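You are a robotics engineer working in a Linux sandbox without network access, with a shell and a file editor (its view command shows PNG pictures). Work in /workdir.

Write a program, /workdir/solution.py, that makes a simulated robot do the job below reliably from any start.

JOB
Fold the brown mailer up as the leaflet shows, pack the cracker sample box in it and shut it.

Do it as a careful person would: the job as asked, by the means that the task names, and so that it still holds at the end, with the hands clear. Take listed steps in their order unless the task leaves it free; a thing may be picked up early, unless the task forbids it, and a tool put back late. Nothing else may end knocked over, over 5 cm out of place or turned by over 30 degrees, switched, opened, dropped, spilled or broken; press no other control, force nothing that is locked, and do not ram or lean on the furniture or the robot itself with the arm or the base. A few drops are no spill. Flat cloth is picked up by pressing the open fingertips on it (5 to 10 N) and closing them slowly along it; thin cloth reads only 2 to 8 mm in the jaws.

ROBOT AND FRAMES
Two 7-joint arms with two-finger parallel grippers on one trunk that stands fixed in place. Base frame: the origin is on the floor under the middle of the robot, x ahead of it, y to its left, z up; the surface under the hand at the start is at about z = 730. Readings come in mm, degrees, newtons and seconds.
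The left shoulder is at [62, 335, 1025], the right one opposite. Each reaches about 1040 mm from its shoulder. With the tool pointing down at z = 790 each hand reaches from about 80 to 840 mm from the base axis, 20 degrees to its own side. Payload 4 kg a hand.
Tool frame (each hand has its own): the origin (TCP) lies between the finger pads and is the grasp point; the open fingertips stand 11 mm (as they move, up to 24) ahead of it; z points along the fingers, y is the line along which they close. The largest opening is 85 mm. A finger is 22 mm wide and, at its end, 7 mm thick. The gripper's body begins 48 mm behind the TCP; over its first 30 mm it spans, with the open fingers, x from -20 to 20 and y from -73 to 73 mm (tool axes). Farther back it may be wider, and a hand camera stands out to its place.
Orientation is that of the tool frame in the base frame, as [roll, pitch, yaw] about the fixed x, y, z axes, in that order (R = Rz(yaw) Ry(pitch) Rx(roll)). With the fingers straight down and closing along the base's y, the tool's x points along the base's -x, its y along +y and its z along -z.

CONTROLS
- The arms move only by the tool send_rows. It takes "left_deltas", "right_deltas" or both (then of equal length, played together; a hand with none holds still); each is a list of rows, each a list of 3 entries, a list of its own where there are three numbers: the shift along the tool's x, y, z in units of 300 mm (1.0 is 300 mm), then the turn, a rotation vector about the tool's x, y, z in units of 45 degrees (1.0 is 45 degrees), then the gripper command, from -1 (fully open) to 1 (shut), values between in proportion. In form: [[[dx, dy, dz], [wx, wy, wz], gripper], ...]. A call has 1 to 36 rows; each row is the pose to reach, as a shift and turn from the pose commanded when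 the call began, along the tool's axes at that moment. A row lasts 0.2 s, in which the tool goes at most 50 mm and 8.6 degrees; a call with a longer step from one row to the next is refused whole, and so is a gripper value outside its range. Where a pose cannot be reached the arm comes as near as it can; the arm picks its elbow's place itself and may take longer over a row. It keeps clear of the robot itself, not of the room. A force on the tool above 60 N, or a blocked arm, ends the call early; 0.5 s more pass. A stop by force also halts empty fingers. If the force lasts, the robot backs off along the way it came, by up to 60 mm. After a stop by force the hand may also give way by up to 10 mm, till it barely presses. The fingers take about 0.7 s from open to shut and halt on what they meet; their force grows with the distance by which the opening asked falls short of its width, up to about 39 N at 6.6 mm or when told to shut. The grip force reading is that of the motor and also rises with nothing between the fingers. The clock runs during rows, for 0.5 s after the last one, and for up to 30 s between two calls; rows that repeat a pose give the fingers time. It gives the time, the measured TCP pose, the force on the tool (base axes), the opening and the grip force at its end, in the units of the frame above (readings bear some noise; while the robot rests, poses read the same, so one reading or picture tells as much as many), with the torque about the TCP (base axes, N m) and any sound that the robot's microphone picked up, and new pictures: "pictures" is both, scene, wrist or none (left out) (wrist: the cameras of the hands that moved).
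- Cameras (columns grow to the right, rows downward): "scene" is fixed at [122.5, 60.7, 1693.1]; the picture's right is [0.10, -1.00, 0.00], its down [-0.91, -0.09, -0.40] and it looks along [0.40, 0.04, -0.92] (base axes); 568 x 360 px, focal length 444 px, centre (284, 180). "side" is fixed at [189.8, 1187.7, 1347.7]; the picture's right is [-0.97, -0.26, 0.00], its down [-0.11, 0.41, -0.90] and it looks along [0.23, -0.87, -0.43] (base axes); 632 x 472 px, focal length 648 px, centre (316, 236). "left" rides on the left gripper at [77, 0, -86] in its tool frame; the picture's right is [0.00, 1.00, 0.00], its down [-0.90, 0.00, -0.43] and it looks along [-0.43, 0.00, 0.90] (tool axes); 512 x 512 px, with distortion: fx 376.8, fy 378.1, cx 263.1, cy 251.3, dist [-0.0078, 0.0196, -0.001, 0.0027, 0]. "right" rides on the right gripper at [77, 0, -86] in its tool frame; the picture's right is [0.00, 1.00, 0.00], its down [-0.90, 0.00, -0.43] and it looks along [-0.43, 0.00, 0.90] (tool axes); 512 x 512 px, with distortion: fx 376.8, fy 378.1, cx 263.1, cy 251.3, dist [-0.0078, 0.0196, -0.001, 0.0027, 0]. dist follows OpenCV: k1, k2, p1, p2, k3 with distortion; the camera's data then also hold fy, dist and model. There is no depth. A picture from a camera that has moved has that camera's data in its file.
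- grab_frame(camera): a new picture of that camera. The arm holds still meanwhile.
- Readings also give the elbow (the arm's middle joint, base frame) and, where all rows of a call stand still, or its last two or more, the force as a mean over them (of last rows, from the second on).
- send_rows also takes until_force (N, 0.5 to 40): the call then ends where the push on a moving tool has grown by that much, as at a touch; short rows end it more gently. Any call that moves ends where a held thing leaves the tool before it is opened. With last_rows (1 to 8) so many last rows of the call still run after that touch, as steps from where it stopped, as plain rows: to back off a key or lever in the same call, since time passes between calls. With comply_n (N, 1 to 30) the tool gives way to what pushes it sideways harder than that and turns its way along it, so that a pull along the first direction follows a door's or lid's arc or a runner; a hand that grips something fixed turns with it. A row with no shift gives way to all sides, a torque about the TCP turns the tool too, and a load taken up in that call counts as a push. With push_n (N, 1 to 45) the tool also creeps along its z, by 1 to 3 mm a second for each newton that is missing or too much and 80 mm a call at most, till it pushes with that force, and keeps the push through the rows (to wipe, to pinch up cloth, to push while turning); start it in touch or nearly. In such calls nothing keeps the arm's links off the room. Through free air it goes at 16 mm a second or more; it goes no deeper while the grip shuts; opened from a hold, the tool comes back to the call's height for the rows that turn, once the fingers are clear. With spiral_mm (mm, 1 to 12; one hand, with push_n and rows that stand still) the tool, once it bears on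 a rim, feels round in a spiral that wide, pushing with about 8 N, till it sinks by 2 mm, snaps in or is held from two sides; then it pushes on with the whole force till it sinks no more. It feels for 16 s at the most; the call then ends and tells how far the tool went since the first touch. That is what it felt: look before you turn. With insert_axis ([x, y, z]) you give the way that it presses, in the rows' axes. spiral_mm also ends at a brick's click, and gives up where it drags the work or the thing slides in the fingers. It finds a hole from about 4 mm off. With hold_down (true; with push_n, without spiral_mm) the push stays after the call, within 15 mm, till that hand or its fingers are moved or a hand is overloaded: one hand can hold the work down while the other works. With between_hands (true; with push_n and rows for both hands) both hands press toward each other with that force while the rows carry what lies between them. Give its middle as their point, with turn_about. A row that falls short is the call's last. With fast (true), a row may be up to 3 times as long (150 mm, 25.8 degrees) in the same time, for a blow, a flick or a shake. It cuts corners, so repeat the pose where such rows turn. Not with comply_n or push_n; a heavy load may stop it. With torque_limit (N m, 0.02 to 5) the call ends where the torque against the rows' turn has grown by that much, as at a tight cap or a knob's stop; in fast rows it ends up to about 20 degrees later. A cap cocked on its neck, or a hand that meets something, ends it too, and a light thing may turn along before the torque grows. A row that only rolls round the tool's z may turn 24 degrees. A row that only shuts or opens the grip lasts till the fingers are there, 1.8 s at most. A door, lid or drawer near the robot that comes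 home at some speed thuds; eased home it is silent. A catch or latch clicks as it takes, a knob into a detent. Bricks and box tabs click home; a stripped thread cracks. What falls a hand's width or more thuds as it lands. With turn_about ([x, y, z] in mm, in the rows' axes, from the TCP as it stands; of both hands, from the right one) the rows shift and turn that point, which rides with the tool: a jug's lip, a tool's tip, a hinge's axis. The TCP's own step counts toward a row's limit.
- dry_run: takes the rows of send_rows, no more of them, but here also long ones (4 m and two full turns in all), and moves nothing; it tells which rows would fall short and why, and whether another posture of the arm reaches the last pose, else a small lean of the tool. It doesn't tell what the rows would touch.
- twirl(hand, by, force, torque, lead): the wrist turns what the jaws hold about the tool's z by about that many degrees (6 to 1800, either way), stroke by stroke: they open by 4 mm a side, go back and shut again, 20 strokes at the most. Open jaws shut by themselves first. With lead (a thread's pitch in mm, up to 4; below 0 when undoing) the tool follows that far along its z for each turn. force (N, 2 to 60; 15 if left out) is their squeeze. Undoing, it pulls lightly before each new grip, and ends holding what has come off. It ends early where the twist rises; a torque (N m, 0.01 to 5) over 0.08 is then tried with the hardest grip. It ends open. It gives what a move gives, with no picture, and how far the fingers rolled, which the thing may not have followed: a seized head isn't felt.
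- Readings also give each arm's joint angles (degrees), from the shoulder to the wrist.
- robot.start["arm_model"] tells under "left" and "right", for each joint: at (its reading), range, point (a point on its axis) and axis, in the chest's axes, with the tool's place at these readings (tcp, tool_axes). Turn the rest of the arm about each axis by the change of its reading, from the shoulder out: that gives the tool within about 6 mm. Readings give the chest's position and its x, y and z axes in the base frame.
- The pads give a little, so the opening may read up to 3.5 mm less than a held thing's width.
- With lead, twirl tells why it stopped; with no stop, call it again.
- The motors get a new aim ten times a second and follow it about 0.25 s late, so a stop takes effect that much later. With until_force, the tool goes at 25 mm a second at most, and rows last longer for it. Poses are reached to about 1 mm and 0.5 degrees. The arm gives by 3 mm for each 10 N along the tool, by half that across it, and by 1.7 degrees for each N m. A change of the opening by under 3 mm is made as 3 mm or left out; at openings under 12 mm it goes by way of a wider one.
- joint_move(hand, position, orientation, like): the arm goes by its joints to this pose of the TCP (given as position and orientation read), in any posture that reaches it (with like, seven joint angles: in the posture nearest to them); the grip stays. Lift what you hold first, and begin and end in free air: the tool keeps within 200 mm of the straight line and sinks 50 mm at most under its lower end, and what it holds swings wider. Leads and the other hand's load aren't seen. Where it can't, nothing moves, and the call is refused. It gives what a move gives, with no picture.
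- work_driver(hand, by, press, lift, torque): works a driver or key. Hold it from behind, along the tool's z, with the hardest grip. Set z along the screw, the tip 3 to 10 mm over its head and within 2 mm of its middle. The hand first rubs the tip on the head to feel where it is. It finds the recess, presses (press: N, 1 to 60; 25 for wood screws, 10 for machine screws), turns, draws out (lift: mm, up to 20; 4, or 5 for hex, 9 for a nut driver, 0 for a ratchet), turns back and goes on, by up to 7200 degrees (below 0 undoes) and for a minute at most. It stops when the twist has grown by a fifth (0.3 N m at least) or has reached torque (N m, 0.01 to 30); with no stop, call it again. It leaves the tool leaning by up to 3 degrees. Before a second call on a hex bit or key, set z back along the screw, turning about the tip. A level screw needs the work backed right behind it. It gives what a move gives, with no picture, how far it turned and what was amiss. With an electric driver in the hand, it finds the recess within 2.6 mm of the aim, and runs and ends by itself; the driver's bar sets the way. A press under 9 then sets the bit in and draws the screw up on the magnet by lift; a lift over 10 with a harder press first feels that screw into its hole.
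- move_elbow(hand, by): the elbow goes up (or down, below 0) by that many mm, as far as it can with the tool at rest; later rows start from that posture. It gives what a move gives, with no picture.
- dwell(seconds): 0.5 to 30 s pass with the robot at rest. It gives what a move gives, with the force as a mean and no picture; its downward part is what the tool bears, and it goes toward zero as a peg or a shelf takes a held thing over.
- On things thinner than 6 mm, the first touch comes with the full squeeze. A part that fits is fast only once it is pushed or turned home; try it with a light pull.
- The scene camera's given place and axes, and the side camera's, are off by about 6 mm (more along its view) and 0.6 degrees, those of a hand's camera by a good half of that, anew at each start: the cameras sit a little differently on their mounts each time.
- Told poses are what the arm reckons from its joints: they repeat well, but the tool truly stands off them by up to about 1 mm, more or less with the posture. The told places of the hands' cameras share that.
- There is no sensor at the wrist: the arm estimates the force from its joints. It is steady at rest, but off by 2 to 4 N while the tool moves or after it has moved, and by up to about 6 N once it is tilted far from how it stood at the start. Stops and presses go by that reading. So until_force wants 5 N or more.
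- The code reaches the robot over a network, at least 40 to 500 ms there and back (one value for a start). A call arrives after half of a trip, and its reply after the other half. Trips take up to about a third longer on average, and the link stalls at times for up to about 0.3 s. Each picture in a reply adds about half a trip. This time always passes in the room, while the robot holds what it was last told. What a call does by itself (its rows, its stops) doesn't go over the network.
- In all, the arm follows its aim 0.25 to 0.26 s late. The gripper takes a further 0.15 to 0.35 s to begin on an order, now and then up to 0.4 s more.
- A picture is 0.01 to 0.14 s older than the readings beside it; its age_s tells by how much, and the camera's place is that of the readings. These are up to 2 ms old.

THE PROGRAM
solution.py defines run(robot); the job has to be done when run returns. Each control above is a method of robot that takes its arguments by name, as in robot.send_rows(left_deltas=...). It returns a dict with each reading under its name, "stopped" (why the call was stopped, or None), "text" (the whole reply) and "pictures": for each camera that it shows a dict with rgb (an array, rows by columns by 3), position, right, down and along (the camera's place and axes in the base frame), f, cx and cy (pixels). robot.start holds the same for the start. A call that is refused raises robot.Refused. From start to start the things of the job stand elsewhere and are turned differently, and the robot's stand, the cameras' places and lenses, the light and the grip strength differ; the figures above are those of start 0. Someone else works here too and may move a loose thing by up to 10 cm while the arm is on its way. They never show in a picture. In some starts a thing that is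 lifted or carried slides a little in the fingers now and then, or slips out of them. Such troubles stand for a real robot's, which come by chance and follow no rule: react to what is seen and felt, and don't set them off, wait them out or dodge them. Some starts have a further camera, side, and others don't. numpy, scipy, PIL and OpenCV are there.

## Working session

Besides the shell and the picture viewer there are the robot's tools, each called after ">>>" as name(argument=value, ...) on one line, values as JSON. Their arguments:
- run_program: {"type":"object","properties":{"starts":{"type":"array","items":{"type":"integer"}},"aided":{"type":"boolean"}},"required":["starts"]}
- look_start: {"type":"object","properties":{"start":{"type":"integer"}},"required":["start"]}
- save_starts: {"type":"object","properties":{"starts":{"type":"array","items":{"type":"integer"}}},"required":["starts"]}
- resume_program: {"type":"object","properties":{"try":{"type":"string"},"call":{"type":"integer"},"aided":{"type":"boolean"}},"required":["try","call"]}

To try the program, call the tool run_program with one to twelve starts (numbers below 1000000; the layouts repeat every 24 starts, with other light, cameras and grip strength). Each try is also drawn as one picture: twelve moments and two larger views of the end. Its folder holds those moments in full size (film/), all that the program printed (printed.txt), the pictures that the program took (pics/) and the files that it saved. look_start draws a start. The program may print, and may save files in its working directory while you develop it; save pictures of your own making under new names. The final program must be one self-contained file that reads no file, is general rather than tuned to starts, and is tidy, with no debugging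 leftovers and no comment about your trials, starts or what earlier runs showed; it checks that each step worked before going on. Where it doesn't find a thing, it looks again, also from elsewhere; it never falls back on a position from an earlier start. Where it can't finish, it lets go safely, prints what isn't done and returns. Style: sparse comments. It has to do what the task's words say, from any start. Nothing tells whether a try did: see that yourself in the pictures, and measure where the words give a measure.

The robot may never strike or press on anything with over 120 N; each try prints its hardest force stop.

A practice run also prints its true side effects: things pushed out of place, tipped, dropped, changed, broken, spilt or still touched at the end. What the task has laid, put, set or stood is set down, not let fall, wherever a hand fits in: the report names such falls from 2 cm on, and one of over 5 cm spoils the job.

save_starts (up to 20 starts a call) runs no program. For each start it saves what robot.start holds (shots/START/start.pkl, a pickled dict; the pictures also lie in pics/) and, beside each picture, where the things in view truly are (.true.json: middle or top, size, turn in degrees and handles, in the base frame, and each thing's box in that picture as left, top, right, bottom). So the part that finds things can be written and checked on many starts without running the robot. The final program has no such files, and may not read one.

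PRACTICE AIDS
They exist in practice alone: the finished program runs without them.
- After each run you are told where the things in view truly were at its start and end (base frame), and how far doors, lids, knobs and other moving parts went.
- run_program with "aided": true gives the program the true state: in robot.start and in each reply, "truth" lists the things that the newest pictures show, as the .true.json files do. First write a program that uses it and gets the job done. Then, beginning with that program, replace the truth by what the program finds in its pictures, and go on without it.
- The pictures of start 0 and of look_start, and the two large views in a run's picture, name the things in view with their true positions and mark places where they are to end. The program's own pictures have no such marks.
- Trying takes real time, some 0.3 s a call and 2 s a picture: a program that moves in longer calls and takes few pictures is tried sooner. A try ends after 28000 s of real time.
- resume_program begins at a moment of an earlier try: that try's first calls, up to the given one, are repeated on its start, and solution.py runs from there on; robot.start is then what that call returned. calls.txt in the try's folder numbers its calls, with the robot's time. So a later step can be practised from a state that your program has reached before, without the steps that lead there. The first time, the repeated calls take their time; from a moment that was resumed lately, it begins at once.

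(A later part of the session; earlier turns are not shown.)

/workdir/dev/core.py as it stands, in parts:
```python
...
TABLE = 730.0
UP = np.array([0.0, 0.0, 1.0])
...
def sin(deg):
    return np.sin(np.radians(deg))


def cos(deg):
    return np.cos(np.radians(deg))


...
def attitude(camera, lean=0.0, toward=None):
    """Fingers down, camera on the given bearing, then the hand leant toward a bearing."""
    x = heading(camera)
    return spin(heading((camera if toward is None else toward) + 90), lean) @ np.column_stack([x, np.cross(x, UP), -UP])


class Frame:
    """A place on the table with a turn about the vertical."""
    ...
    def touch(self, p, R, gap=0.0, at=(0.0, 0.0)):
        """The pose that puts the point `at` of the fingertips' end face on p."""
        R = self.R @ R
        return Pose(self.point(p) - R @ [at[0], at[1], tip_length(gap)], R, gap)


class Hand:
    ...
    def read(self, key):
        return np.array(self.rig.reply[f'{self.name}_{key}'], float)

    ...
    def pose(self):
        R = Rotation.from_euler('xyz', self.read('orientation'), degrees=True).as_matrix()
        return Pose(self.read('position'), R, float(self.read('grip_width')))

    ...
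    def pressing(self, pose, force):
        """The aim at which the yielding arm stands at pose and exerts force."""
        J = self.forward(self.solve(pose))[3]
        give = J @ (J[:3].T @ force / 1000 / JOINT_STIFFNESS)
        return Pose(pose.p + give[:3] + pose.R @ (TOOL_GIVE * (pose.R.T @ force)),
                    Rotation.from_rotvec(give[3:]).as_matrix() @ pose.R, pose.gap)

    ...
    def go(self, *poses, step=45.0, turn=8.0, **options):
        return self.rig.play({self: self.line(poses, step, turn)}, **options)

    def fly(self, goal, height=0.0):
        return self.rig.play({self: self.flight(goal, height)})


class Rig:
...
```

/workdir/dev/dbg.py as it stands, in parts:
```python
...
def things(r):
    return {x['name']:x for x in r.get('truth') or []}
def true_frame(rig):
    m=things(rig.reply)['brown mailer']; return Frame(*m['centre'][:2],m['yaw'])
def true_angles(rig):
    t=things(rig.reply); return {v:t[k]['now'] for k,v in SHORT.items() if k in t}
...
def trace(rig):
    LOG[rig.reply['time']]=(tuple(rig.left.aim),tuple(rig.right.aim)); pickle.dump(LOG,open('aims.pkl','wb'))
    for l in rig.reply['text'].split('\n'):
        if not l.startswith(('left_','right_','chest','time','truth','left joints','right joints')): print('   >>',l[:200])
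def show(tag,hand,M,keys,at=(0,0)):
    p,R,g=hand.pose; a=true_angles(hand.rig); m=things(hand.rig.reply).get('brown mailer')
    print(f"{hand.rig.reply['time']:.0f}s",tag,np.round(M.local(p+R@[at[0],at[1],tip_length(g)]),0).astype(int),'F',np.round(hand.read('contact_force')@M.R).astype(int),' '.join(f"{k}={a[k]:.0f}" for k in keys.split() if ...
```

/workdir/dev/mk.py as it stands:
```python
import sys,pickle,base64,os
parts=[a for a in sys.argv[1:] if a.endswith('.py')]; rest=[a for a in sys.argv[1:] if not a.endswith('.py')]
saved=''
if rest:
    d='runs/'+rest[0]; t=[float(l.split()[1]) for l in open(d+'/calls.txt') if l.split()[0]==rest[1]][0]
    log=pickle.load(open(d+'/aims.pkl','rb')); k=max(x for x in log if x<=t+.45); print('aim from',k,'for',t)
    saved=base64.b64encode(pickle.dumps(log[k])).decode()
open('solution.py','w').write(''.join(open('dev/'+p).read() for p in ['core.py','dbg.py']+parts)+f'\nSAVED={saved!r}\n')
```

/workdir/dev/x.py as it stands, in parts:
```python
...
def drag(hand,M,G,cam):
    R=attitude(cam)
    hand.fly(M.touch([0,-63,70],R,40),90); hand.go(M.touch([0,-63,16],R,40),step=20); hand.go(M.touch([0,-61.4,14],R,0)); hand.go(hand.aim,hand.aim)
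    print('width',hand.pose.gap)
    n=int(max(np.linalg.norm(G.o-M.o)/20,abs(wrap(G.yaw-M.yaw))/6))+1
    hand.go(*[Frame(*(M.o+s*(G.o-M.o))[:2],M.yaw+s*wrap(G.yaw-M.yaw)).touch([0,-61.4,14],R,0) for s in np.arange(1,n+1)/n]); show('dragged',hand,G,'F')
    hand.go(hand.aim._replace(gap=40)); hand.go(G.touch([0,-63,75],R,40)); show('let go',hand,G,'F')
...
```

>>> resume_program(try="040_start2", call=176, aided=true)

```text
start 2: the program ran to its end; ended at 397 s after 12 calls; force stops 0; side effects: mailer front is still touched; mailer back is still touched; picture: runs/041_start2/film.png
truly, at the start (base frame, mm): brown mailer middle [551.0, 104.0, 731.0], turned -44.0 degrees; cracker sample box middle [546.0, -108.0, 744.0], turned -24.0 degrees; brown mailer inside top [553.0, 106.0, 733.0], turned -44.0 degrees; brown mailer left lid wing middle [597.0, 304.0, 731.0], turned to 0.0 degrees (shut 90.0, open 0.0); brown mailer left back ear middle [524.0, 251.0, 731.0], turned to 0.0 degrees (shut 90.0, open 0.0); brown mailer lid middle [672.0, 229.0, 731.0], turned to -0.0 degrees (shut 90.0, open 0.0); brown mailer left outer wall middle [461.0, 191.0, 731.0], turned to 0.0 degrees (shut 90.0, open 0.0); brown mailer left wall top middle [440.0, 212.0, 731.0], turned to 0.0 degrees (shut 90.0, open 0.0); brown mailer back wall middle [612.0, 167.0, 731.0], turned to -0.0 degrees (shut 90.0, open 0.0); brown mailer left inner wall middle [419.0, 232.0, 731.0], turned to 0.0 degrees (shut 90.0, open 0.0); brown mailer tuck flap middle [730.0, 288.0, 731.0], turned to -0.0 degrees (shut 90.0, open 0.0); brown mailer right front ear middle [578.0, -44.0, 731.0], turned to -0.0 degrees (shut 90.0, open 0.0); brown mailer left front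 ear middle [403.0, 127.0, 731.0], turned to -0.0 degrees (shut 90.0, open 0.0); brown mailer right lid wing middle [750.0, 156.0, 731.0], turned to 0.0 degrees (shut 90.0, open 0.0); brown mailer front wall middle [489.0, 41.0, 731.0], turned to 0.0 degrees (shut 90.0, open 0.0); brown mailer right inner wall middle [683.0, -25.0, 731.0], turned to 0.0 degrees (shut 90.0, open 0.0)
truly, at the end (base frame, mm): brown mailer middle [487.0, 216.0, 813.0], turned -75.0 degrees; cracker sample box middle [546.0, -108.0, 744.0], turned -24.0 degrees; brown mailer inside top [491.0, 217.0, 815.0], turned -75.0 degrees; brown mailer right outer wall middle [514.0, 118.0, 826.0], turned to 89.5 degrees (shut 90.0, open 0.0); brown mailer right inner wall middle [512.0, 125.0, 828.0], turned to 93.8 degrees (shut 90.0, open 0.0); brown mailer right wall top middle [514.0, 118.0, 853.0], turned to 85.4 degrees (shut 90.0, open 0.0); brown mailer right back ear middle [547.0, 131.0, 826.0], turned to 89.5 degrees (shut 90.0, open 0.0); brown mailer right front ear middle [479.0, 113.0, 827.0], turned to 89.5 degrees (shut 90.0, open 0.0); brown mailer back wall middle [549.0, 229.0, 839.0], turned to 87.8 degrees (shut 90.0, open 0.0); brown mailer front wall middle [428.0, 196.0, 840.0], turned to 88.1 degrees (shut 90.0, open 0.0); brown mailer left inner wall middle [465.0, 300.0, 854.0], turned to 100.0 degrees (shut 90.0, open 0.0); brown mailer left wall top middle [465.0, 300.0, 880.0], turned to 79.1 degrees (shut 90.0, open 0.0); brown mailer left outer wall middle [463.0, 307.0, 854.0], turned to 89.6 degrees (shut 90.0, open 0.0); brown mailer right lid wing middle [614.0, 126.0, 901.0], turned to 0.0 degrees (shut 90.0, open 0.0); brown mailer lid middle [586.0,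 228.0, 914.0], turned to -32.4 degrees (shut 90.0, open 0.0); brown mailer left lid wing middle [560.0, 330.0, 930.0], turned to 0.0 degrees (shut 90.0, open 0.0)
truly, parts that move: brown mailer left lid wing turns from 90 (shut) to 0 (open) degrees: 0 at the start, 0 to 0 on the way, 0 at the end; brown mailer left back ear turns from 90 (shut) to 0 (open) degrees: 0 at the start, 0 to 0 on the way, 0 at the end; brown mailer lid turns from 90 (shut) to 0 (open) degrees: -0 at the start, -32.4 to -0 on the way, -32.4 at the end; brown mailer left outer wall turns from 90 (shut) to 0 (open) degrees: 0 at the start, 0 to 89.6 on the way, 89.6 at the end; brown mailer left wall top turns from 90 (shut) to 0 (open) degrees: 0 at the start, 0 to 79.2 on the way, 79.1 at the end; brown mailer back wall turns from 90 (shut) to 0 (open) degrees: -0 at the start, -0 to 87.8 on the way, 87.8 at the end; brown mailer left inner wall turns from 90 (shut) to 0 (open) degrees: 0 at the start, 0 to 100 on the way, 100 at the end; brown mailer tuck flap turns from 90 (shut) to 0 (open) degrees: -0 at the start, -0 to -0 on the way, -0 at the end
383s shut 12.4 [95 24 22] F [ 5 -3  5] F=87 B=86 rfe=90 rbe=90 ro=91 rt=46 ri=126 [0 0 1] -75.0 0
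385s press 10 10.8 [96 26 15] F [ 5 -2 11] F=87 B=86 rfe=90 rbe=90 ro=90 rt=54 ri=123 [0 0 1] -75.0 0
386s press 20 10.0 [96 25 12] F [ 4 -1 21] F=87 B=86 rfe=90 rbe=90 ro=90 rt=58 ri=121 [0 0 1] -75.0 0
387s press 25 9.2 [96 24 11] F [ 3 -1 25] F=87 B=86 rfe=90 rbe=90 ro=90 rt=60 ri=119 [0 0 1] -75.0 0
388s press 30 9.2 [96 24  9] F [ 2  1 27] F=87 B=86 rfe=90 rbe=90 ro=90 rt=68 ri=111 [0 0 1] -75.0 0
   >> heard: click, click
389s press 35 10.0 [96 24  8] F [ 2  3 30] F=87 B=86 rfe=90 rbe=90 ro=90 rt=81 ri=99 [0 0 1] -75.0 0
390s press 40 9.6 [96 23  7] F [ 3  3 34] F=87 B=86 rfe=90 rbe=90 ro=90 rt=82 ri=98 [0 0 1] -75.0 0
391s press 45 9.6 [96 23  6] F [ 4  3 39] F=87 B=86 rfe=90 rbe=90 ro=90 rt=87 ri=94 [0 0 1] -75.0 0
396s done [94 31 89] F [ 2 -2 -2] F=87 B=86 rfe=90 rbe=90 ro=89 rt=86 ri=94 [0 0 1] -75.0 0
```

```bash
cd /workdir; tail -3 runs/041_start2/calls.txt; cat > dev/y.py <<'E'
X=np.array([1.,0,0])
def lid_axes(al): return np.array([0,63.5,54.]),np.array([0,-cos(al),sin(al)]),np.array([0,-sin(al),-cos(al)])
def tool(d,c): return np.column_stack([c,np.cross(c,d),-d])
def grip_front(H,M,s):
    out=0 if s>0 else 180; R=attitude(180-out,45,out); P=lambda z,g:M.touch([s*(62+z-34),-62.5,z],R,g)
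    H.fly(P(80,30),100); H.go(P(34,30),step=20); H.go(P(34,0)); print('F grip',H.pose.gap); return P
def wing(rig,W,M,s,top):
    a=true_angles(rig); al=180-a['B']-a['L']; o,h,n=lid_axes(al); K='B L T lw rw'
    def P(th,g,back=0,b=50):
        u=s*X*cos(th)+n*sin(th); d=cos(b)*h+sin(b)*u
        return M.touch(o+87*s*X+84*h+32*u+back*d,tool(d,sin(b)*h-cos(b)*u),g)
    W.fly(P(0,60,45),230); W.go(P(0,60),step=20); W.go(P(0,0)); show(f'pinch {W.pose.gap}',W,M,K)
    W.go(*[P(t,0) for t in range(10,101,10)]); show('100',W,M,K)
    W.go(*[P(t,0) for t in range(110,141,10)]); show('140',W,M,K)
    W.go(P(top,0)); rig.reply=rig.robot.dwell(seconds=6); show(top,W,M,K); print(W.read('joint angles'))
    W.go(*[P(t,0) for t in range(140,89,-10)]); W.go(P(90,30)); W.go(P(90,30,50)); show('rest',W,M,K)
def tuck(rig,W,M,s,top):
    a=true_angles(rig); al=180-a['B']-a['L']; o,h,n=lid_axes(al); K='B L T lw rw'
    def P(th,g,back=0,b=50):
        u=h*cos(th)+n*sin(th); d=cos(b)*u+sin(b)*s*X
        return M.touch(o+40*s*X+120*h+28*u+back*u,tool(d,sin(b)*u-cos(b)*s*X),g)
    W.fly(P(0,60,45),230); W.go(P(0,60),step=20); W.go(P(0,0)); show(f'pinch {W.pose.gap}',W,M,K)
    W.go(*[P(t,0) for t in range(10,top+1,10)]); rig.reply=rig.robot.dwell(seconds=3); show(top,W,M,K); print(W.read('joint angles'))
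    W.go(*[P(t,0) for t in range(top,59,-10)]); W.go(P(60,30)); W.go(P(60,30,50)); show('rest',W,M,K)
E
cat > dev/e18.py <<'E'
def run(robot):
    rig=Rig(robot); L,Rr=rig.left,rig.right; M=true_frame(rig); RH=attitude(180,25)
    c=things(rig.reply).get('cracker sample box'); print(c)
    L.go(M.touch([5,0,6],RH,30,(11,0)),*[M.touch([5,0,6],RH,30,(11,0))]*3,M.touch([5,0,90],RH,30,(11,0)),M.touch([-250,-30,200],RH,30,(11,0)),step=25)
    C=Frame(546,-108,-24); R=attitude(0)
    Rr.fly(C.touch([0,0,50],R,85),150); Rr.go(C.touch([0,0,12],R,85)); Rr.go(Rr.aim._replace(gap=50)); print('cracker',Rr.pose.gap,Rr.read('gripper_force'),Rr.read('contact_force'))
    M=true_frame(rig); Rr.fly(M.touch([0,0,80],R,50),100); print(Rr.read('contact_force')); Rr.go(M.touch([0,0,8],R,50),step=15); show('set',Rr,M,'F B'); Rr.go(Rr.aim._replace(gap=60)); show('open',Rr,M,'F B'); Rr.go(M.touch([0,0,120],R,60),step=20); show('out',Rr,M,'F B')
    G=Frame(450,205,-75); drag(Rr,true_frame(rig),G,0); M=true_frame(rig); Rr.fly(M.touch([200,50,230],attitude(180,25,0),60),200)
    P=grip_front(L,M,-1); wing(rig,Rr,true_frame(rig),1,150); L.go(P(34,30)); L.go(P(90,30)); L.fly(M.touch([-200,50,230],attitude(0,25,180),60),200)
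    M=true_frame(rig); P=grip_front(Rr,M,1); wing(rig,L,true_frame(rig),-1,155); tuck(rig,L,true_frame(rig),-1,100)
E
python3 dev/mk.py x.py y.py e18.py 041_start2 187
```

```text
186 394.1 s send_rows
187 395.5 s send_rows
188 397.3 s send_rows
aim from 395.5 for 395.5
```

>>> resume_program(try="041_start2", call=187, aided=true)

```text
start 2: the program ran to its end; ended at 539 s after 58 calls; force stops 0; side effects: mailer right side is still touched; picture: runs/042_start2/film.png
truly, at the start (base frame, mm): brown mailer middle [551.0, 104.0, 731.0], turned -44.0 degrees; cracker sample box middle [546.0, -108.0, 744.0], turned -24.0 degrees; brown mailer inside top [553.0, 106.0, 733.0], turned -44.0 degrees; brown mailer left lid wing middle [597.0, 304.0, 731.0], turned to 0.0 degrees (shut 90.0, open 0.0); brown mailer left back ear middle [524.0, 251.0, 731.0], turned to 0.0 degrees (shut 90.0, open 0.0); brown mailer lid middle [672.0, 229.0, 731.0], turned to -0.0 degrees (shut 90.0, open 0.0); brown mailer left outer wall middle [461.0, 191.0, 731.0], turned to 0.0 degrees (shut 90.0, open 0.0); brown mailer left wall top middle [440.0, 212.0, 731.0], turned to 0.0 degrees (shut 90.0, open 0.0); brown mailer back wall middle [612.0, 167.0, 731.0], turned to -0.0 degrees (shut 90.0, open 0.0); brown mailer left inner wall middle [419.0, 232.0, 731.0], turned to 0.0 degrees (shut 90.0, open 0.0); brown mailer tuck flap middle [730.0, 288.0, 731.0], turned to -0.0 degrees (shut 90.0, open 0.0); brown mailer right front ear middle [578.0, -44.0, 731.0], turned to -0.0 degrees (shut 90.0, open 0.0); brown mailer left front ear middle [403.0, 127.0, 731.0], turned to -0.0 degrees (shut 90.0, open 0.0); brown mailer right lid wing middle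 [750.0, 156.0, 731.0], turned to 0.0 degrees (shut 90.0, open 0.0); brown mailer front wall middle [489.0, 41.0, 731.0], turned to 0.0 degrees (shut 90.0, open 0.0); brown mailer right inner wall middle [683.0, -25.0, 731.0], turned to 0.0 degrees (shut 90.0, open 0.0)
truly, at the end (base frame, mm): brown mailer middle [454.0, 180.0, 731.0], turned -71.0 degrees; cracker sample box middle [447.0, 183.0, 747.0], turned -72.0 degrees; brown mailer inside top [458.0, 181.0, 733.0], turned -71.0 degrees; brown mailer right front ear middle [452.0, 79.0, 756.0], turned to 89.8 degrees (shut 90.0, open 0.0); brown mailer right wall top middle [484.0, 90.0, 785.0], turned to 84.5 degrees (shut 90.0, open 0.0); brown mailer right inner wall middle [483.0, 93.0, 759.0], turned to 94.7 degrees (shut 90.0, open 0.0); brown mailer right outer wall middle [486.0, 87.0, 758.0], turned to 90.3 degrees (shut 90.0, open 0.0); brown mailer tuck flap middle [569.0, 218.0, 904.0], turned to 55.6 degrees (shut 90.0, open 0.0); brown mailer right back ear middle [517.0, 100.0, 756.0], turned to 89.8 degrees (shut 90.0, open 0.0); brown mailer front wall middle [396.0, 160.0, 758.0], turned to 90.6 degrees (shut 90.0, open 0.0); brown mailer left lid wing middle [503.0, 288.0, 846.0], turned to 89.4 degrees (shut 90.0, open 0.0); brown mailer lid middle [544.0, 210.0, 834.0], turned to -35.7 degrees (shut 90.0, open 0.0); brown mailer back wall middle [512.0, 199.0, 758.0], turned to 90.8 degrees (shut 90.0, open 0.0); brown mailer right lid wing middle [579.0, 110.0, 835.0], turned to 0.0 degrees (shut 90.0, open 0.0); brown mailer left front ear middle [392.0, 259.0, 756.0], turned to 89.6 degrees (shut 90.0, open 0.0); brown mailer left inner wall middle [425.0, 266.0, 760.0], turned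 to 100.9 degrees (shut 90.0, open 0.0)
truly, parts that move: brown mailer left lid wing turns from 90 (shut) to 0 (open) degrees: 0 at the start, -1 to 152.6 on the way, 89.4 at the end; brown mailer left back ear turns from 90 (shut) to 0 (open) degrees: 0 at the start, 0 to 0 on the way, 0 at the end; brown mailer lid turns from 90 (shut) to 0 (open) degrees: -0 at the start, -37.9 to -0 on the way, -35.7 at the end; brown mailer left outer wall turns from 90 (shut) to 0 (open) degrees: 0 at the start, 0 to 90.4 on the way, 89.6 at the end; brown mailer left wall top turns from 90 (shut) to 0 (open) degrees: 0 at the start, 0 to 79.2 on the way, 78.2 at the end; brown mailer back wall turns from 90 (shut) to 0 (open) degrees: -0 at the start, -0 to 91.3 on the way, 90.8 at the end; brown mailer left inner wall turns from 90 (shut) to 0 (open) degrees: 0 at the start, 0 to 100.9 on the way, 100.9 at the end; brown mailer tuck flap turns from 90 (shut) to 0 (open) degrees: -0 at the start, -18.2 to 98.6 on the way, 55.6 at the end
hing left the tool; the commanded pose is now the measured one
   >> right hand out of reach, approached as far as the arm can: row 1 (row 1: joint 4 at its end (1 is at the shoulder); short by 24.0 mm and 3.0 degrees)
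452s pinch 0.0 [127 104 146] F [ 1 -1 -1] B=90 L=-32 T=-1 lw=0 rw=0 [12  8  1] -72.0 0
   >> right hand out of reach, approached as far as the arm can: row 13 (row 13: joint 5, 7 at its end (1 is at the shoulder); short by 6.0 mm and 6.0 degrees)
455s 100 [104  86 139] F [ 0  0 -2] B=90 L=-32 T=-1 lw=0 rw=0 [12  8  1] -72.0 0
   >> right hand out of reach, approached as far as the arm can: row 1 (row 1: joint 5, 7 at its end (1 is at the shoulder); short by 7.0 mm and 7.0 degrees)
456s 140 [104  86 139] F [ 0 -1 -2] B=90 L=-32 T=-1 lw=0 rw=0 [12  8  1] -72.0 0
   >> right hand out of reach, approached as far as the arm can: row 1 (row 1: joint 5, 7 at its end (1 is at the shoulder); short by 6.0 mm and 7.0 degrees)
464s 150 [105  87 140] F [ 0 -2 -2] B=90 L=-32 T=-1 lw=0 rw=0 [12  8  1] -72.0 0
[  14.8   47.2  -30.1   77.  -175.5  -41.2 -175.1]
   >> right hand out of reach, approached as far as the arm can: row 1 (row 1: joint 5, 7 at its end (1 is at the shoulder); short by 6.0 mm and 7.0 degrees)
   >> right hand out of reach, approached as far as the arm can: row 1 (row 1: joint 5, 7 at its end (1 is at the shoulder); short by 8.0 mm and 8.0 degrees)
   >> right hand out of reach, approached as far as the arm can: row 1 (row 1: joint 5, 7 at its end (1 is at the shoulder); short by 16.0 mm and 8.0 degrees)
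468s rest [106  89 140] F [ 0  0 -4] B=90 L=-32 T=-1 lw=0 rw=0 [12  8  1] -72.0 0
   >> stopped in row 1 (right hand): the held thing left the tool; the commanded pose is now the measured one
F grip 34.0
494s pinch 2.8 [-119  109  125] F [ 1  1 -3] B=90 L=-33 T=-1 lw=-1 rw=0 [0 0 1] -72.0 0
499s 100 [-82  82 143] F [1 0 2] B=90 L=-34 T=-1 lw=100 [0 0 1] -71.0 0
502s 140 [-63  91 136] F [ 0 -3  6] B=90 L=-34 T=-1 lw=140 rw=0 [ 1 -1  1] -71.0 0
509s 155 [-59  98 133] F [-2 -2  7] B=89 L=-36 T=-18 lw=153 rw=0 [ 1 -3  2] -70.0 0
[ 53.3  73.1  75.   64.4 -26.2  96.5 -60.1]
515s rest [-87  67 190] F [0 0 0] B=90 L=-36 T=-7 lw=89 rw=0 [ 0 -1  1] -71.0 0
522s pinch 3.2 [-40 150 174] F [ 1  0 -2] B=90 L=-36 T=-0 lw=89 rw=0 [0 0 1] -71.0 0
533s 100 [-41 108 166] F [-2  5 -2] B=90 L=-34 T=99 lw=89 rw=0 [-2  4  1] -72.0 0
[-65.   74.6 -59.  144.2  25.3 -43.8 132.4]
539s rest [-40 102 222] F [ 0  2 -5] B=91 L=-36 T=56 lw=89 rw=0 [-2  3  1] -71.0 0
```

```bash
cd /workdir; head -16 runs/042_start2/printed.txt | cut -c1-260
```

```text
{'name': 'cracker sample box', 'centre': [546.0, -108.0, 744.0], 'size': [110.0, 54.0, 28.0], 'yaw': -24.0, 'tilt': 0, 'foot_top_z': [730.0, 758.0]}
   >> stopped in row 4 (left hand): the held thing left the tool; the commanded pose is now the measured one
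cracker 54.0 17.2 [-0.9 -1.9 -0.7]
[-1.5 -1.6 -2.9]
413s set [-1  1 11] F [ 0 -1 -1] F=89 B=89 [0 0 1] -75.0 0
415s open [-1  1 11] F [1 0 0] F=89 B=89 [0 0 1] -75.0 0
418s out [  0   0 119] F [1 0 1] F=89 B=89 [0 0 1] -75.0 0
width 2.8
425s dragged [ -1 -61  14] F [1 0 0] F=90 [0 0 2] -75.0 0
428s let go [ -1 -62  75] F [ 1 -2 -1] F=90 [0 0 1] -75.0 0
F grip 28.0
   >> stopped in row 4 (left hand): the held thing left the tool; the commanded pose is now the measured one
   >> right hand out of reach, approached as far as the arm can: row 2 (row 2: joint 4 at its end (1 is at the shoulder); short by 5.0 mm and 2.0 degrees)
   >> right hand out of reach, approached as far as the arm can: row 4 (row 4: joint 4 at its end (1 is at the shoulder); short by 9.0 mm and 1.0 degrees)
   >> right hand out of reach, approached as far as the arm can: row 1 (row 1: joint 4 at its end (1 is at the shoulder); short by 31.0 mm and 3.0 degrees)
   >> stopped in row 1 (left hand): the held thing left the tool; the commanded pose is now the measured one
```

View /workdir/runs/042_start2/film.png

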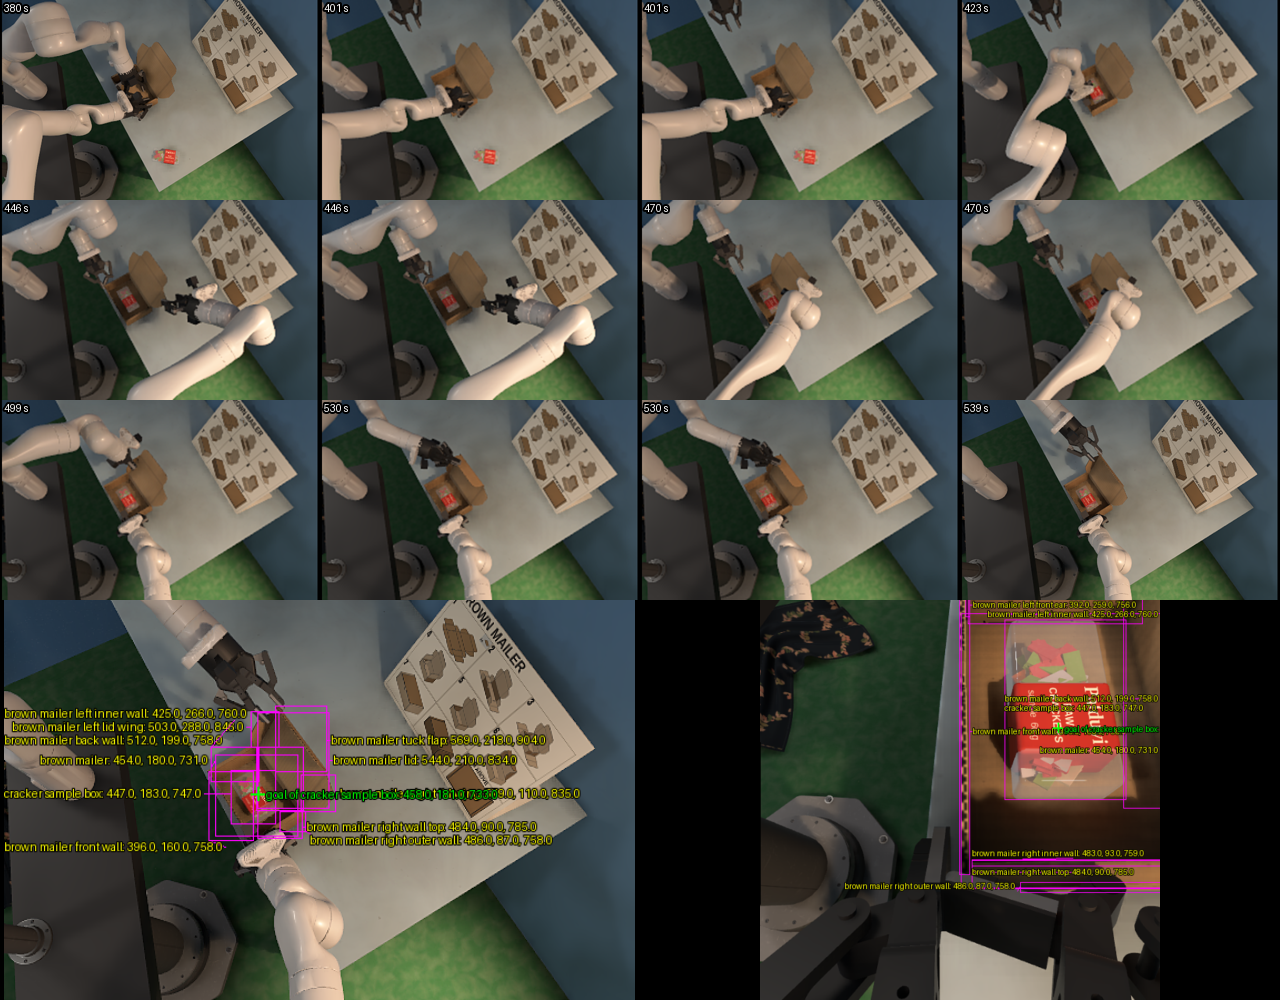

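```bash
cd /workdir; tail -1 runs/042_start2/calls.txt; python3 - <<'E'
s=open('dev/y.py').read()
s=s.replace("R=attitude(180-out,45,out); P=lambda z,g:M.touch([s*(62+z-34),-62.5,z],R,g)","R=attitude(180-out,35,out); P=lambda z,g:M.touch([s*38,-61.4,z],R,g)")
s+='''def shut(rig,W,H,M,hc):
    K='F B L T lw rw'; cam=0
    def fork(g,back=0): return M.touch([30,-61.4+4-back*sin(50),54.4-13+back*cos(50)],attitude(0,50,-90),g)
    def lid(al,v,lean,g=85):
        o,h,n=lid_axes(al); return M.touch([0,61.4,54]+v*h-1.3*n,attitude(0,lean,90),g,(0,g/2+(6.5 if al>lean else 0)))
    H.fly(fork(50,60),150); H.go(fork(50),step=20); H.go(fork(16)); H.go(H.pressing(fork(16),-6*UP)); show(f'fork {H.pose.gap}',H,M,K)
    W.fly(M.touch([0,175,130],attitude(0),85,(0,49)),260); show('behind',W,M,K)
    W.go(M.touch([0,120,135],attitude(0),85,(0,49)),lid(100,98,0),lid(85,95,0),step=20); show('85',W,M,K)
    W.go(lid(70,90,10),lid(60,85,20),step=15); show('60',W,M,K)
    W.go(lid(50,80,30),lid(45,78,35),step=10); show('45',W,M,K)
    W.go(lid(37,76,42),step=10); show('37',W,M,K)
    H.go(fork(16)); H.go(fork(40)); H.go(fork(40,70)); show('free',W,M,K)
    W.go(lid(32,76,39)); show('32',W,M,K)
    E=(-11,0) if hc==-90 else (11,0)
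    push=lambda y,z:M.touch([0,y,z],attitude(hc,8,-90),50,E)
    H.fly(push(-120,66)); H.go(push(-85,66),step=15); show('near',H,M,K,E)
    for y in (-75,-65,-55): H.go(push(y,62),step=8); show(y,H,M,K,E)
    H.go(push(-55,58))
    for al in (27,22,18,15): W.go(lid(al,78,al+7),step=5); show(al,H,M,K,E)
    H.go(push(-100,75)); show('off',W,M,K)
    for al in (8,3,0,-2,-4): W.go(lid(al,80,al+7),step=5); show(al,W,M,K)
    W.go(W.aim._replace(p=W.aim.p+80*UP),step=15); show('let go',W,M,K); rig.reply=rig.robot.dwell(seconds=5); show('later',W,M,K)
'''
open('dev/y.py','w').write(s)
E
cat > dev/e18.py <<'E'
def home(h):
    s=1 if h.name=='left' else -1; p=Frame(430,s*335,0).touch([0,0,300],attitude(0),60)
    h.go(h.aim._replace(p=h.aim.p+60*UP)); h.go(h.aim._replace(p=(h.aim.p+p.p)/2+50*UP))
    h.rig.reply=h.rig.robot.joint_move(hand=h.name,position=p.p.tolist(),orientation=Rotation.from_matrix(p.R).as_euler('xyz',degrees=True).tolist(),like=[0,20,0,90,0,70,0]); h.aim=h.pose._replace(gap=h.aim.gap); trace(h.rig); print(h.rig.reply['time'],h.read('joint angles'),h.pose.p-p.p)
def run(robot):
    rig=Rig(robot); L,Rr=rig.left,rig.right; home(L); home(Rr)
    drag(Rr,true_frame(rig),Frame(505,110,-115),0); home(Rr); M=true_frame(rig)
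    P=grip_front(L,M,-1); wing(rig,Rr,true_frame(rig),1,158); L.go(P(34,30)); L.go(P(90,30)); home(L); home(Rr)
    drag(Rr,true_frame(rig),Frame(520,110,-20),0); shut(rig,L,Rr,true_frame(rig),-90)
E
python3 dev/mk.py x.py y.py e18.py
```

```text
245 538.8 s send_rows
```

>>> resume_program(try="042_start2", call=245, aided=true)

```text
start 2: the program ran to its end; ended at 701 s after 75 calls; force stops 0; side effects: mailer flap is still touched; picture: runs/043_start2/film.png
truly, at the start (base frame, mm): brown mailer middle [551.0, 104.0, 731.0], turned -44.0 degrees; cracker sample box middle [546.0, -108.0, 744.0], turned -24.0 degrees; brown mailer inside top [553.0, 106.0, 733.0], turned -44.0 degrees; brown mailer left lid wing middle [597.0, 304.0, 731.0], turned to 0.0 degrees (shut 90.0, open 0.0); brown mailer left back ear middle [524.0, 251.0, 731.0], turned to 0.0 degrees (shut 90.0, open 0.0); brown mailer lid middle [672.0, 229.0, 731.0], turned to -0.0 degrees (shut 90.0, open 0.0); brown mailer left outer wall middle [461.0, 191.0, 731.0], turned to 0.0 degrees (shut 90.0, open 0.0); brown mailer left wall top middle [440.0, 212.0, 731.0], turned to 0.0 degrees (shut 90.0, open 0.0); brown mailer back wall middle [612.0, 167.0, 731.0], turned to -0.0 degrees (shut 90.0, open 0.0); brown mailer left inner wall middle [419.0, 232.0, 731.0], turned to 0.0 degrees (shut 90.0, open 0.0); brown mailer tuck flap middle [730.0, 288.0, 731.0], turned to -0.0 degrees (shut 90.0, open 0.0); brown mailer right front ear middle [578.0, -44.0, 731.0], turned to -0.0 degrees (shut 90.0, open 0.0); brown mailer left front ear middle [403.0, 127.0, 731.0], turned to -0.0 degrees (shut 90.0, open 0.0); brown mailer right lid wing middle [750.0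, 156.0, 731.0], turned to 0.0 degrees (shut 90.0, open 0.0); brown mailer front wall middle [489.0, 41.0, 731.0], turned to 0.0 degrees (shut 90.0, open 0.0); brown mailer right inner wall middle [683.0, -25.0, 731.0], turned to 0.0 degrees (shut 90.0, open 0.0)
truly, at the end (base frame, mm): brown mailer middle [478.0, -6.0, 731.0], turned -20.0 degrees; cracker sample box middle [479.0, -3.0, 747.0], turned -19.0 degrees; brown mailer inside top [479.0, -2.0, 733.0], turned -20.0 degrees; brown mailer lid middle [501.0, 60.0, 844.0], turned to -7.6 degrees (shut 90.0, open 0.0); brown mailer back wall middle [498.0, 52.0, 758.0], turned to 90.0 degrees (shut 90.0, open 0.0); brown mailer left lid wing middle [410.0, 72.0, 848.0], turned to 81.7 degrees (shut 90.0, open 0.0); brown mailer tuck flap middle [499.0, 54.0, 922.0], turned to 42.8 degrees (shut 90.0, open 0.0); brown mailer left wall top middle [388.0, 27.0, 785.0], turned to 82.1 degrees (shut 90.0, open 0.0); brown mailer front wall middle [457.0, -63.0, 758.0], turned to 90.6 degrees (shut 90.0, open 0.0); brown mailer right lid wing middle [582.0, 11.0, 848.0], turned to 73.0 degrees (shut 90.0, open 0.0); brown mailer right wall top middle [567.0, -38.0, 784.0], turned to 93.5 degrees (shut 90.0, open 0.0); brown mailer left inner wall middle [392.0, 25.0, 759.0], turned to 97.1 degrees (shut 90.0, open 0.0); brown mailer left outer wall middle [385.0, 28.0, 758.0], turned to 89.5 degrees (shut 90.0, open 0.0); brown mailer right inner wall middle [564.0, -37.0, 758.0], turned to 85.7 degrees (shut 90.0, open 0.0); brown mailer right back ear middle [579.0, -6.0, 757.0], turned to 89.5 degrees (shut 90.0, open 0.0); brown mailer right outer wall middle [570.0, -39.0, 758.0], turned to 89.5 degrees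 (shut 90.0, open 0.0)
truly, parts that move: brown mailer left lid wing turns from 90 (shut) to 0 (open) degrees: 0 at the start, 0 to 138 on the way, 81.7 at the end; brown mailer left back ear turns from 90 (shut) to 0 (open) degrees: 0 at the start, 0 to 0 on the way, 0 at the end; brown mailer lid turns from 90 (shut) to 0 (open) degrees: -0 at the start, -45.6 to 32.8 on the way, -7.6 at the end; brown mailer left outer wall turns from 90 (shut) to 0 (open) degrees: 0 at the start, 0 to 90.5 on the way, 89.5 at the end; brown mailer left wall top turns from 90 (shut) to 0 (open) degrees: 0 at the start, 0 to 82.1 on the way, 82.1 at the end; brown mailer back wall turns from 90 (shut) to 0 (open) degrees: -0 at the start, -0 to 91.5 on the way, 90 at the end; brown mailer left inner wall turns from 90 (shut) to 0 (open) degrees: 0 at the start, 0 to 101.4 on the way, 97.1 at the end; brown mailer tuck flap turns from 90 (shut) to 0 (open) degrees: -0 at the start, -8.6 to 106.2 on the way, 42.8 at the end
at the shoulder); short by 6.0 mm and 6.0 degrees)
618s rest [ 87  71 190] F [ 2  0 -1] B=90 L=-35 T=49 lw=73 rw=75 [0 0 2] -115.0 0
629.6 [-10.6   9.6 -11.1  95.7   1.7  74.9  -0.9] [-0.3  0.6 -0.5]
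637.3 [-7.5  9.3 -7.9 95.9  1.7 74.7 -0.9] [ 0.3 -0.4 -0.2]
width 2.8
649s dragged [ -2 -61  17] F [-1 -1  1] F=90 [-2  2  2] -20.0 0
652s let go [ -2 -62  78] F [-1 -1 -2] F=90 [-2  2  1] -20.0 0
659s fork 16.0 [ 27 -56  41] F [ 2 -2 -1] F=90 B=90 L=-34 lw=73 rw=75 [1 0 1] -20.0 0
661s behind [  1 224 132] F [ 0 -3  1] F=90 B=90 L=-34 T=49 rw=75 [0 0 1] -20.0 0
664s 85 [  0 104 149] F [0 0 0] F=90 B=91 L=5 T=60 lw=73 rw=75 [1 0 3] -20.0 1
665s 60 [  1  67 113] F [-2  1  2] F=90 B=91 L=26 T=60 lw=74 rw=75 [0 0 2] -20.0 0
667s 45 [ 3 52 90] F [ 0  7 13] F=90 B=91 L=29 T=60 lw=78 rw=76 [ 1 -2  1] -19.0 0
668s 37 [ 3 42 84] F [-3 14 22] F=90 B=92 L=33 T=60 lw=81 rw=77 [ 1 -2  2] -19.0 0
672s free [ 1 33 72] F [1 0 0] F=91 B=91 L=8 T=60 lw=82 rw=73 [ -6 -57   2] -28.0 0
673s 32 [ 0 31 68] F [ 1  0 -1] F=91 B=91 L=7 T=60 lw=82 rw=73 [ -7 -63   2] -29.0 0
678s near [ -2 -84  68] F [-1 -3 -1] F=91 B=91 L=3 T=59 lw=82 rw=73 [ -7 -66   1] -29.0 0
679s -75 [ -3 -74  65] F [ 1 -3 -1] F=91 B=91 L=-2 T=57 lw=82 rw=73 [ -6 -70   1] -27.0 0
680s -65 [ -2 -64  64] F [-1 -3 -1] F=91 B=91 L=-6 lw=82 rw=73 [ -6 -75   1] -26.0 0
681s -55 [ -3 -54  64] F [ 0 -2  0] F=91 B=90 L=-10 T=51 lw=82 rw=73 [ -5 -80   2] -25.0 0
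683s 27 [ -2 -54  60] F [ 1 -3  0] F=91 B=90 L=-10 T=46 lw=82 rw=73 [ -4 -85   2] -24.0 0
684s 22 [ -2 -54  60] F [ 1 -3 -2] F=91 B=90 L=-9 T=39 lw=82 rw=73 [ -1 -91   2] -21.0 0
686s 18 [ -2 -54  60] F [ 1 -2 -2] F=91 B=90 L=-10 T=36 lw=82 rw=73 [  0 -98   2] -20.0 0
687s 15 [ -2 -54  60] F [ 1 -2 -2] F=91 B=90 L=-13 T=35 lw=82 rw=73 [   1 -104    2] -20.0 0
688s off [ 1 26 60] F [ 1 -1 -2] F=91 B=90 L=-4 T=48 lw=82 rw=73 [   1 -105    1] -20.0 0
689s 8 [ 1 24 56] F [-1  0 -2] F=91 B=90 L=-4 T=48 lw=82 rw=73 [   1 -105    1] -20.0 0
690s 3 [ 1 24 52] F [ 1 -2 -1] F=91 B=90 L=-2 T=47 lw=82 rw=73 [   1 -105    1] -20.0 0
691s 0 [ 1 24 51] F [ 1 -1  0] F=91 B=90 L=-3 T=47 lw=82 rw=73 [   0 -109    1] -20.0 0
692s -2 [ 1 24 49] F [1 0 0] F=91 B=90 L=-4 T=47 lw=82 rw=73 [   1 -113    1] -20.0 0
693s -4 [ 1 24 48] F [-1 -2 -1] F=91 B=90 L=-5 T=47 lw=82 rw=73 [   1 -114    1] -20.0 0
695s let go [  0  24 128] F [ 2 -2 -1] F=91 B=90 L=-8 T=42 lw=82 rw=73 [   2 -125    2] -20.0 0
701s later [  0  24 128] F [ 1 -2  0] F=91 B=90 L=-8 T=43 lw=82 rw=73 [   2 -125    1] -20.0 0
```

```bash
cd /workdir; head -24 runs/043_start2/printed.txt | cut -c1-200
```

```text
546.3 [ -9.6   9.5 -10.2  95.8   1.7  74.8  -0.8] [ 0.1 -0.4 -0.1]
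558.5 [-12.3   9.6 -13.4  95.8   2.4  74.7  -1.7] [ 0.1 -0.1 -0.8]
width 2.8
570s dragged [  1 -64  15] F [1 0 1] F=90 [ 3 -3  2] -115.0 0
572s let go [  1 -66  76] F [ 1 -1 -1] F=90 [ 3 -3  1] -115.0 0
584.7 [-9.3  9.6 -9.9 95.7  1.8 75.  -1.1] [ 0.3 -0.1 -0.5]
F grip 2.8
598s pinch 3.2 [118 111 124] F [ 3 -1 -3] B=90 L=-33 T=60 lw=73 rw=0 [0 1 2] -115.0 0
603s 100 [ 82  85 142] F [ 4 -1  0] B=90 L=-35 T=60 rw=100 [-1  0  2] -115.0 0
   >> right hand out of reach, approached as far as the arm can: row 7 (row 7: joint 6 at its end (1 is at the shoulder); short by 6.0 mm and 7.0 degrees)
605s 140 [ 67  90 138] F [ 2 -3  1] B=90 L=-35 T=49 lw=73 rw=127 [0 0 2] -115.0 0
   >> right hand out of reach, approached as far as the arm can: row 1 (row 1: joint 6 at its end (1 is at the shoulder); short by 7.0 mm and 8.0 degrees)
613s 158 [ 67  90 138] F [ 2 -3  1] B=90 L=-35 T=49 lw=73 rw=127 [0 0 2] -115.0 0
[ 48.   75.2  46.7  11.5 -23.4 117.5 -86.2]
   >> right hand out of reach, approached as far as the arm can: row 1 (row 1: joint 6 at its end (1 is at the shoulder); short by 6.0 mm and 6.0 degrees)
618s rest [ 87  71 190] F [ 2  0 -1] B=90 L=-35 T=49 lw=73 rw=75 [0 0 2] -115.0 0
629.6 [-10.6   9.6 -11.1  95.7   1.7  74.9  -0.9] [-0.3  0.6 -0.5]
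637.3 [-7.5  9.3 -7.9 95.9  1.7 74.7 -0.9] [ 0.3 -0.4 -0.2]
width 2.8
649s dragged [ -2 -61  17] F [-1 -1  1] F=90 [-2  2  2] -20.0 0
652s let go [ -2 -62  78] F [-1 -1 -2] F=90 [-2  2  1] -20.0 0
659s fork 16.0 [ 27 -56  41] F [ 2 -2 -1] F=90 B=90 L=-34 lw=73 rw=75 [1 0 1] -20.0 0
661s behind [  1 224 132] F [ 0 -3  1] F=90 B=90 L=-34 T=49 rw=75 [0 0 1] -20.0 0
664s 85 [  0 104 149] F [0 0 0] F=90 B=91 L=5 T=60 lw=73 rw=75 [1 0 3] -20.0 1
```

```bash
cd /workdir; grep -E " 61[6-9]\.. s" runs/043_start2/calls.txt; cat >> dev/y.py <<'E'
def squeeze(rig,W,M,s,end):
    a=true_angles(rig); al=180-a['B']-a['L']; o,h,n=lid_axes(al); o=np.array([0,61.4,54]); K='B L T lw rw'; b=70
    R=tool(cos(b)*h+sin(b)*s*X,sin(b)*h-cos(b)*s*X)
    def P(x,g,back=3): return M.touch(o+x*s*X+76*h+(g/2-back)*n,R,g)
    W.fly(P(150,28),0); W.go(P(110,28),step=20); W.go(P(98,36),P(88,40),step=8); show('up',W,M,K)
    W.go(P(72,36),P(64,28),step=8); show('in',W,M,K); W.go(P(61,18,2),P(60,end,1.3),step=4); rig.reply=rig.robot.dwell(seconds=5); show(f'squeezed {W.pose.gap}',W,M,K)
    W.go(P(66,30),P(80,42),P(110,42),P(150,42),step=10); show('rest',W,M,K)
def home(h):
    s=1 if h.name=='left' else -1; p=Frame(430,s*335,0).touch([0,0,300],attitude(0),60)
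    h.go(h.aim._replace(p=np.r_[h.aim.p[:2],TABLE+270])); h.go(h.aim._replace(p=(h.aim.p+p.p)/2))
    h.rig.reply=h.rig.robot.joint_move(hand=h.name,position=p.p.tolist(),orientation=Rotation.from_matrix(p.R).as_euler('xyz',degrees=True).tolist(),like=[0,20,0,90,0,70,0]); h.aim=h.pose._replace(gap=h.aim.gap); trace(h.rig)
E
cat > dev/e18.py <<'E'
def run(robot):
    rig=Rig(robot); L,Rr=rig.left,rig.right; M=true_frame(rig)
    Rr.go(Rr.aim._replace(p=Rr.aim.p+90*M.R[:,0])); squeeze(rig,Rr,M,1,9); L.go(L.aim._replace(gap=30)); home(L); home(Rr)
    drag(Rr,true_frame(rig),Frame(470,170,-70),0); M=true_frame(rig)
    P=grip_front(Rr,M,1); L.fly(M.touch([-200,100,230],attitude(0,50,180),28)); squeeze(rig,L,true_frame(rig),-1,5); Rr.go(P(34,30)); Rr.go(P(90,30)); home(L)
    drag(Rr,true_frame(rig),Frame(520,110,-20),0); shut(rig,L,Rr,true_frame(rig),-90)
E
python3 dev/mk.py x.py y.py e18.py
```

```text
273 616.3 s send_rows
274 617.5 s send_rows
275 618.9 s send_rows
```

```bash
cd /workdir; python3 dev/mk.py x.py y.py e18.py 043_start2 274
```

```text
aim from 617.5 for 617.5
```

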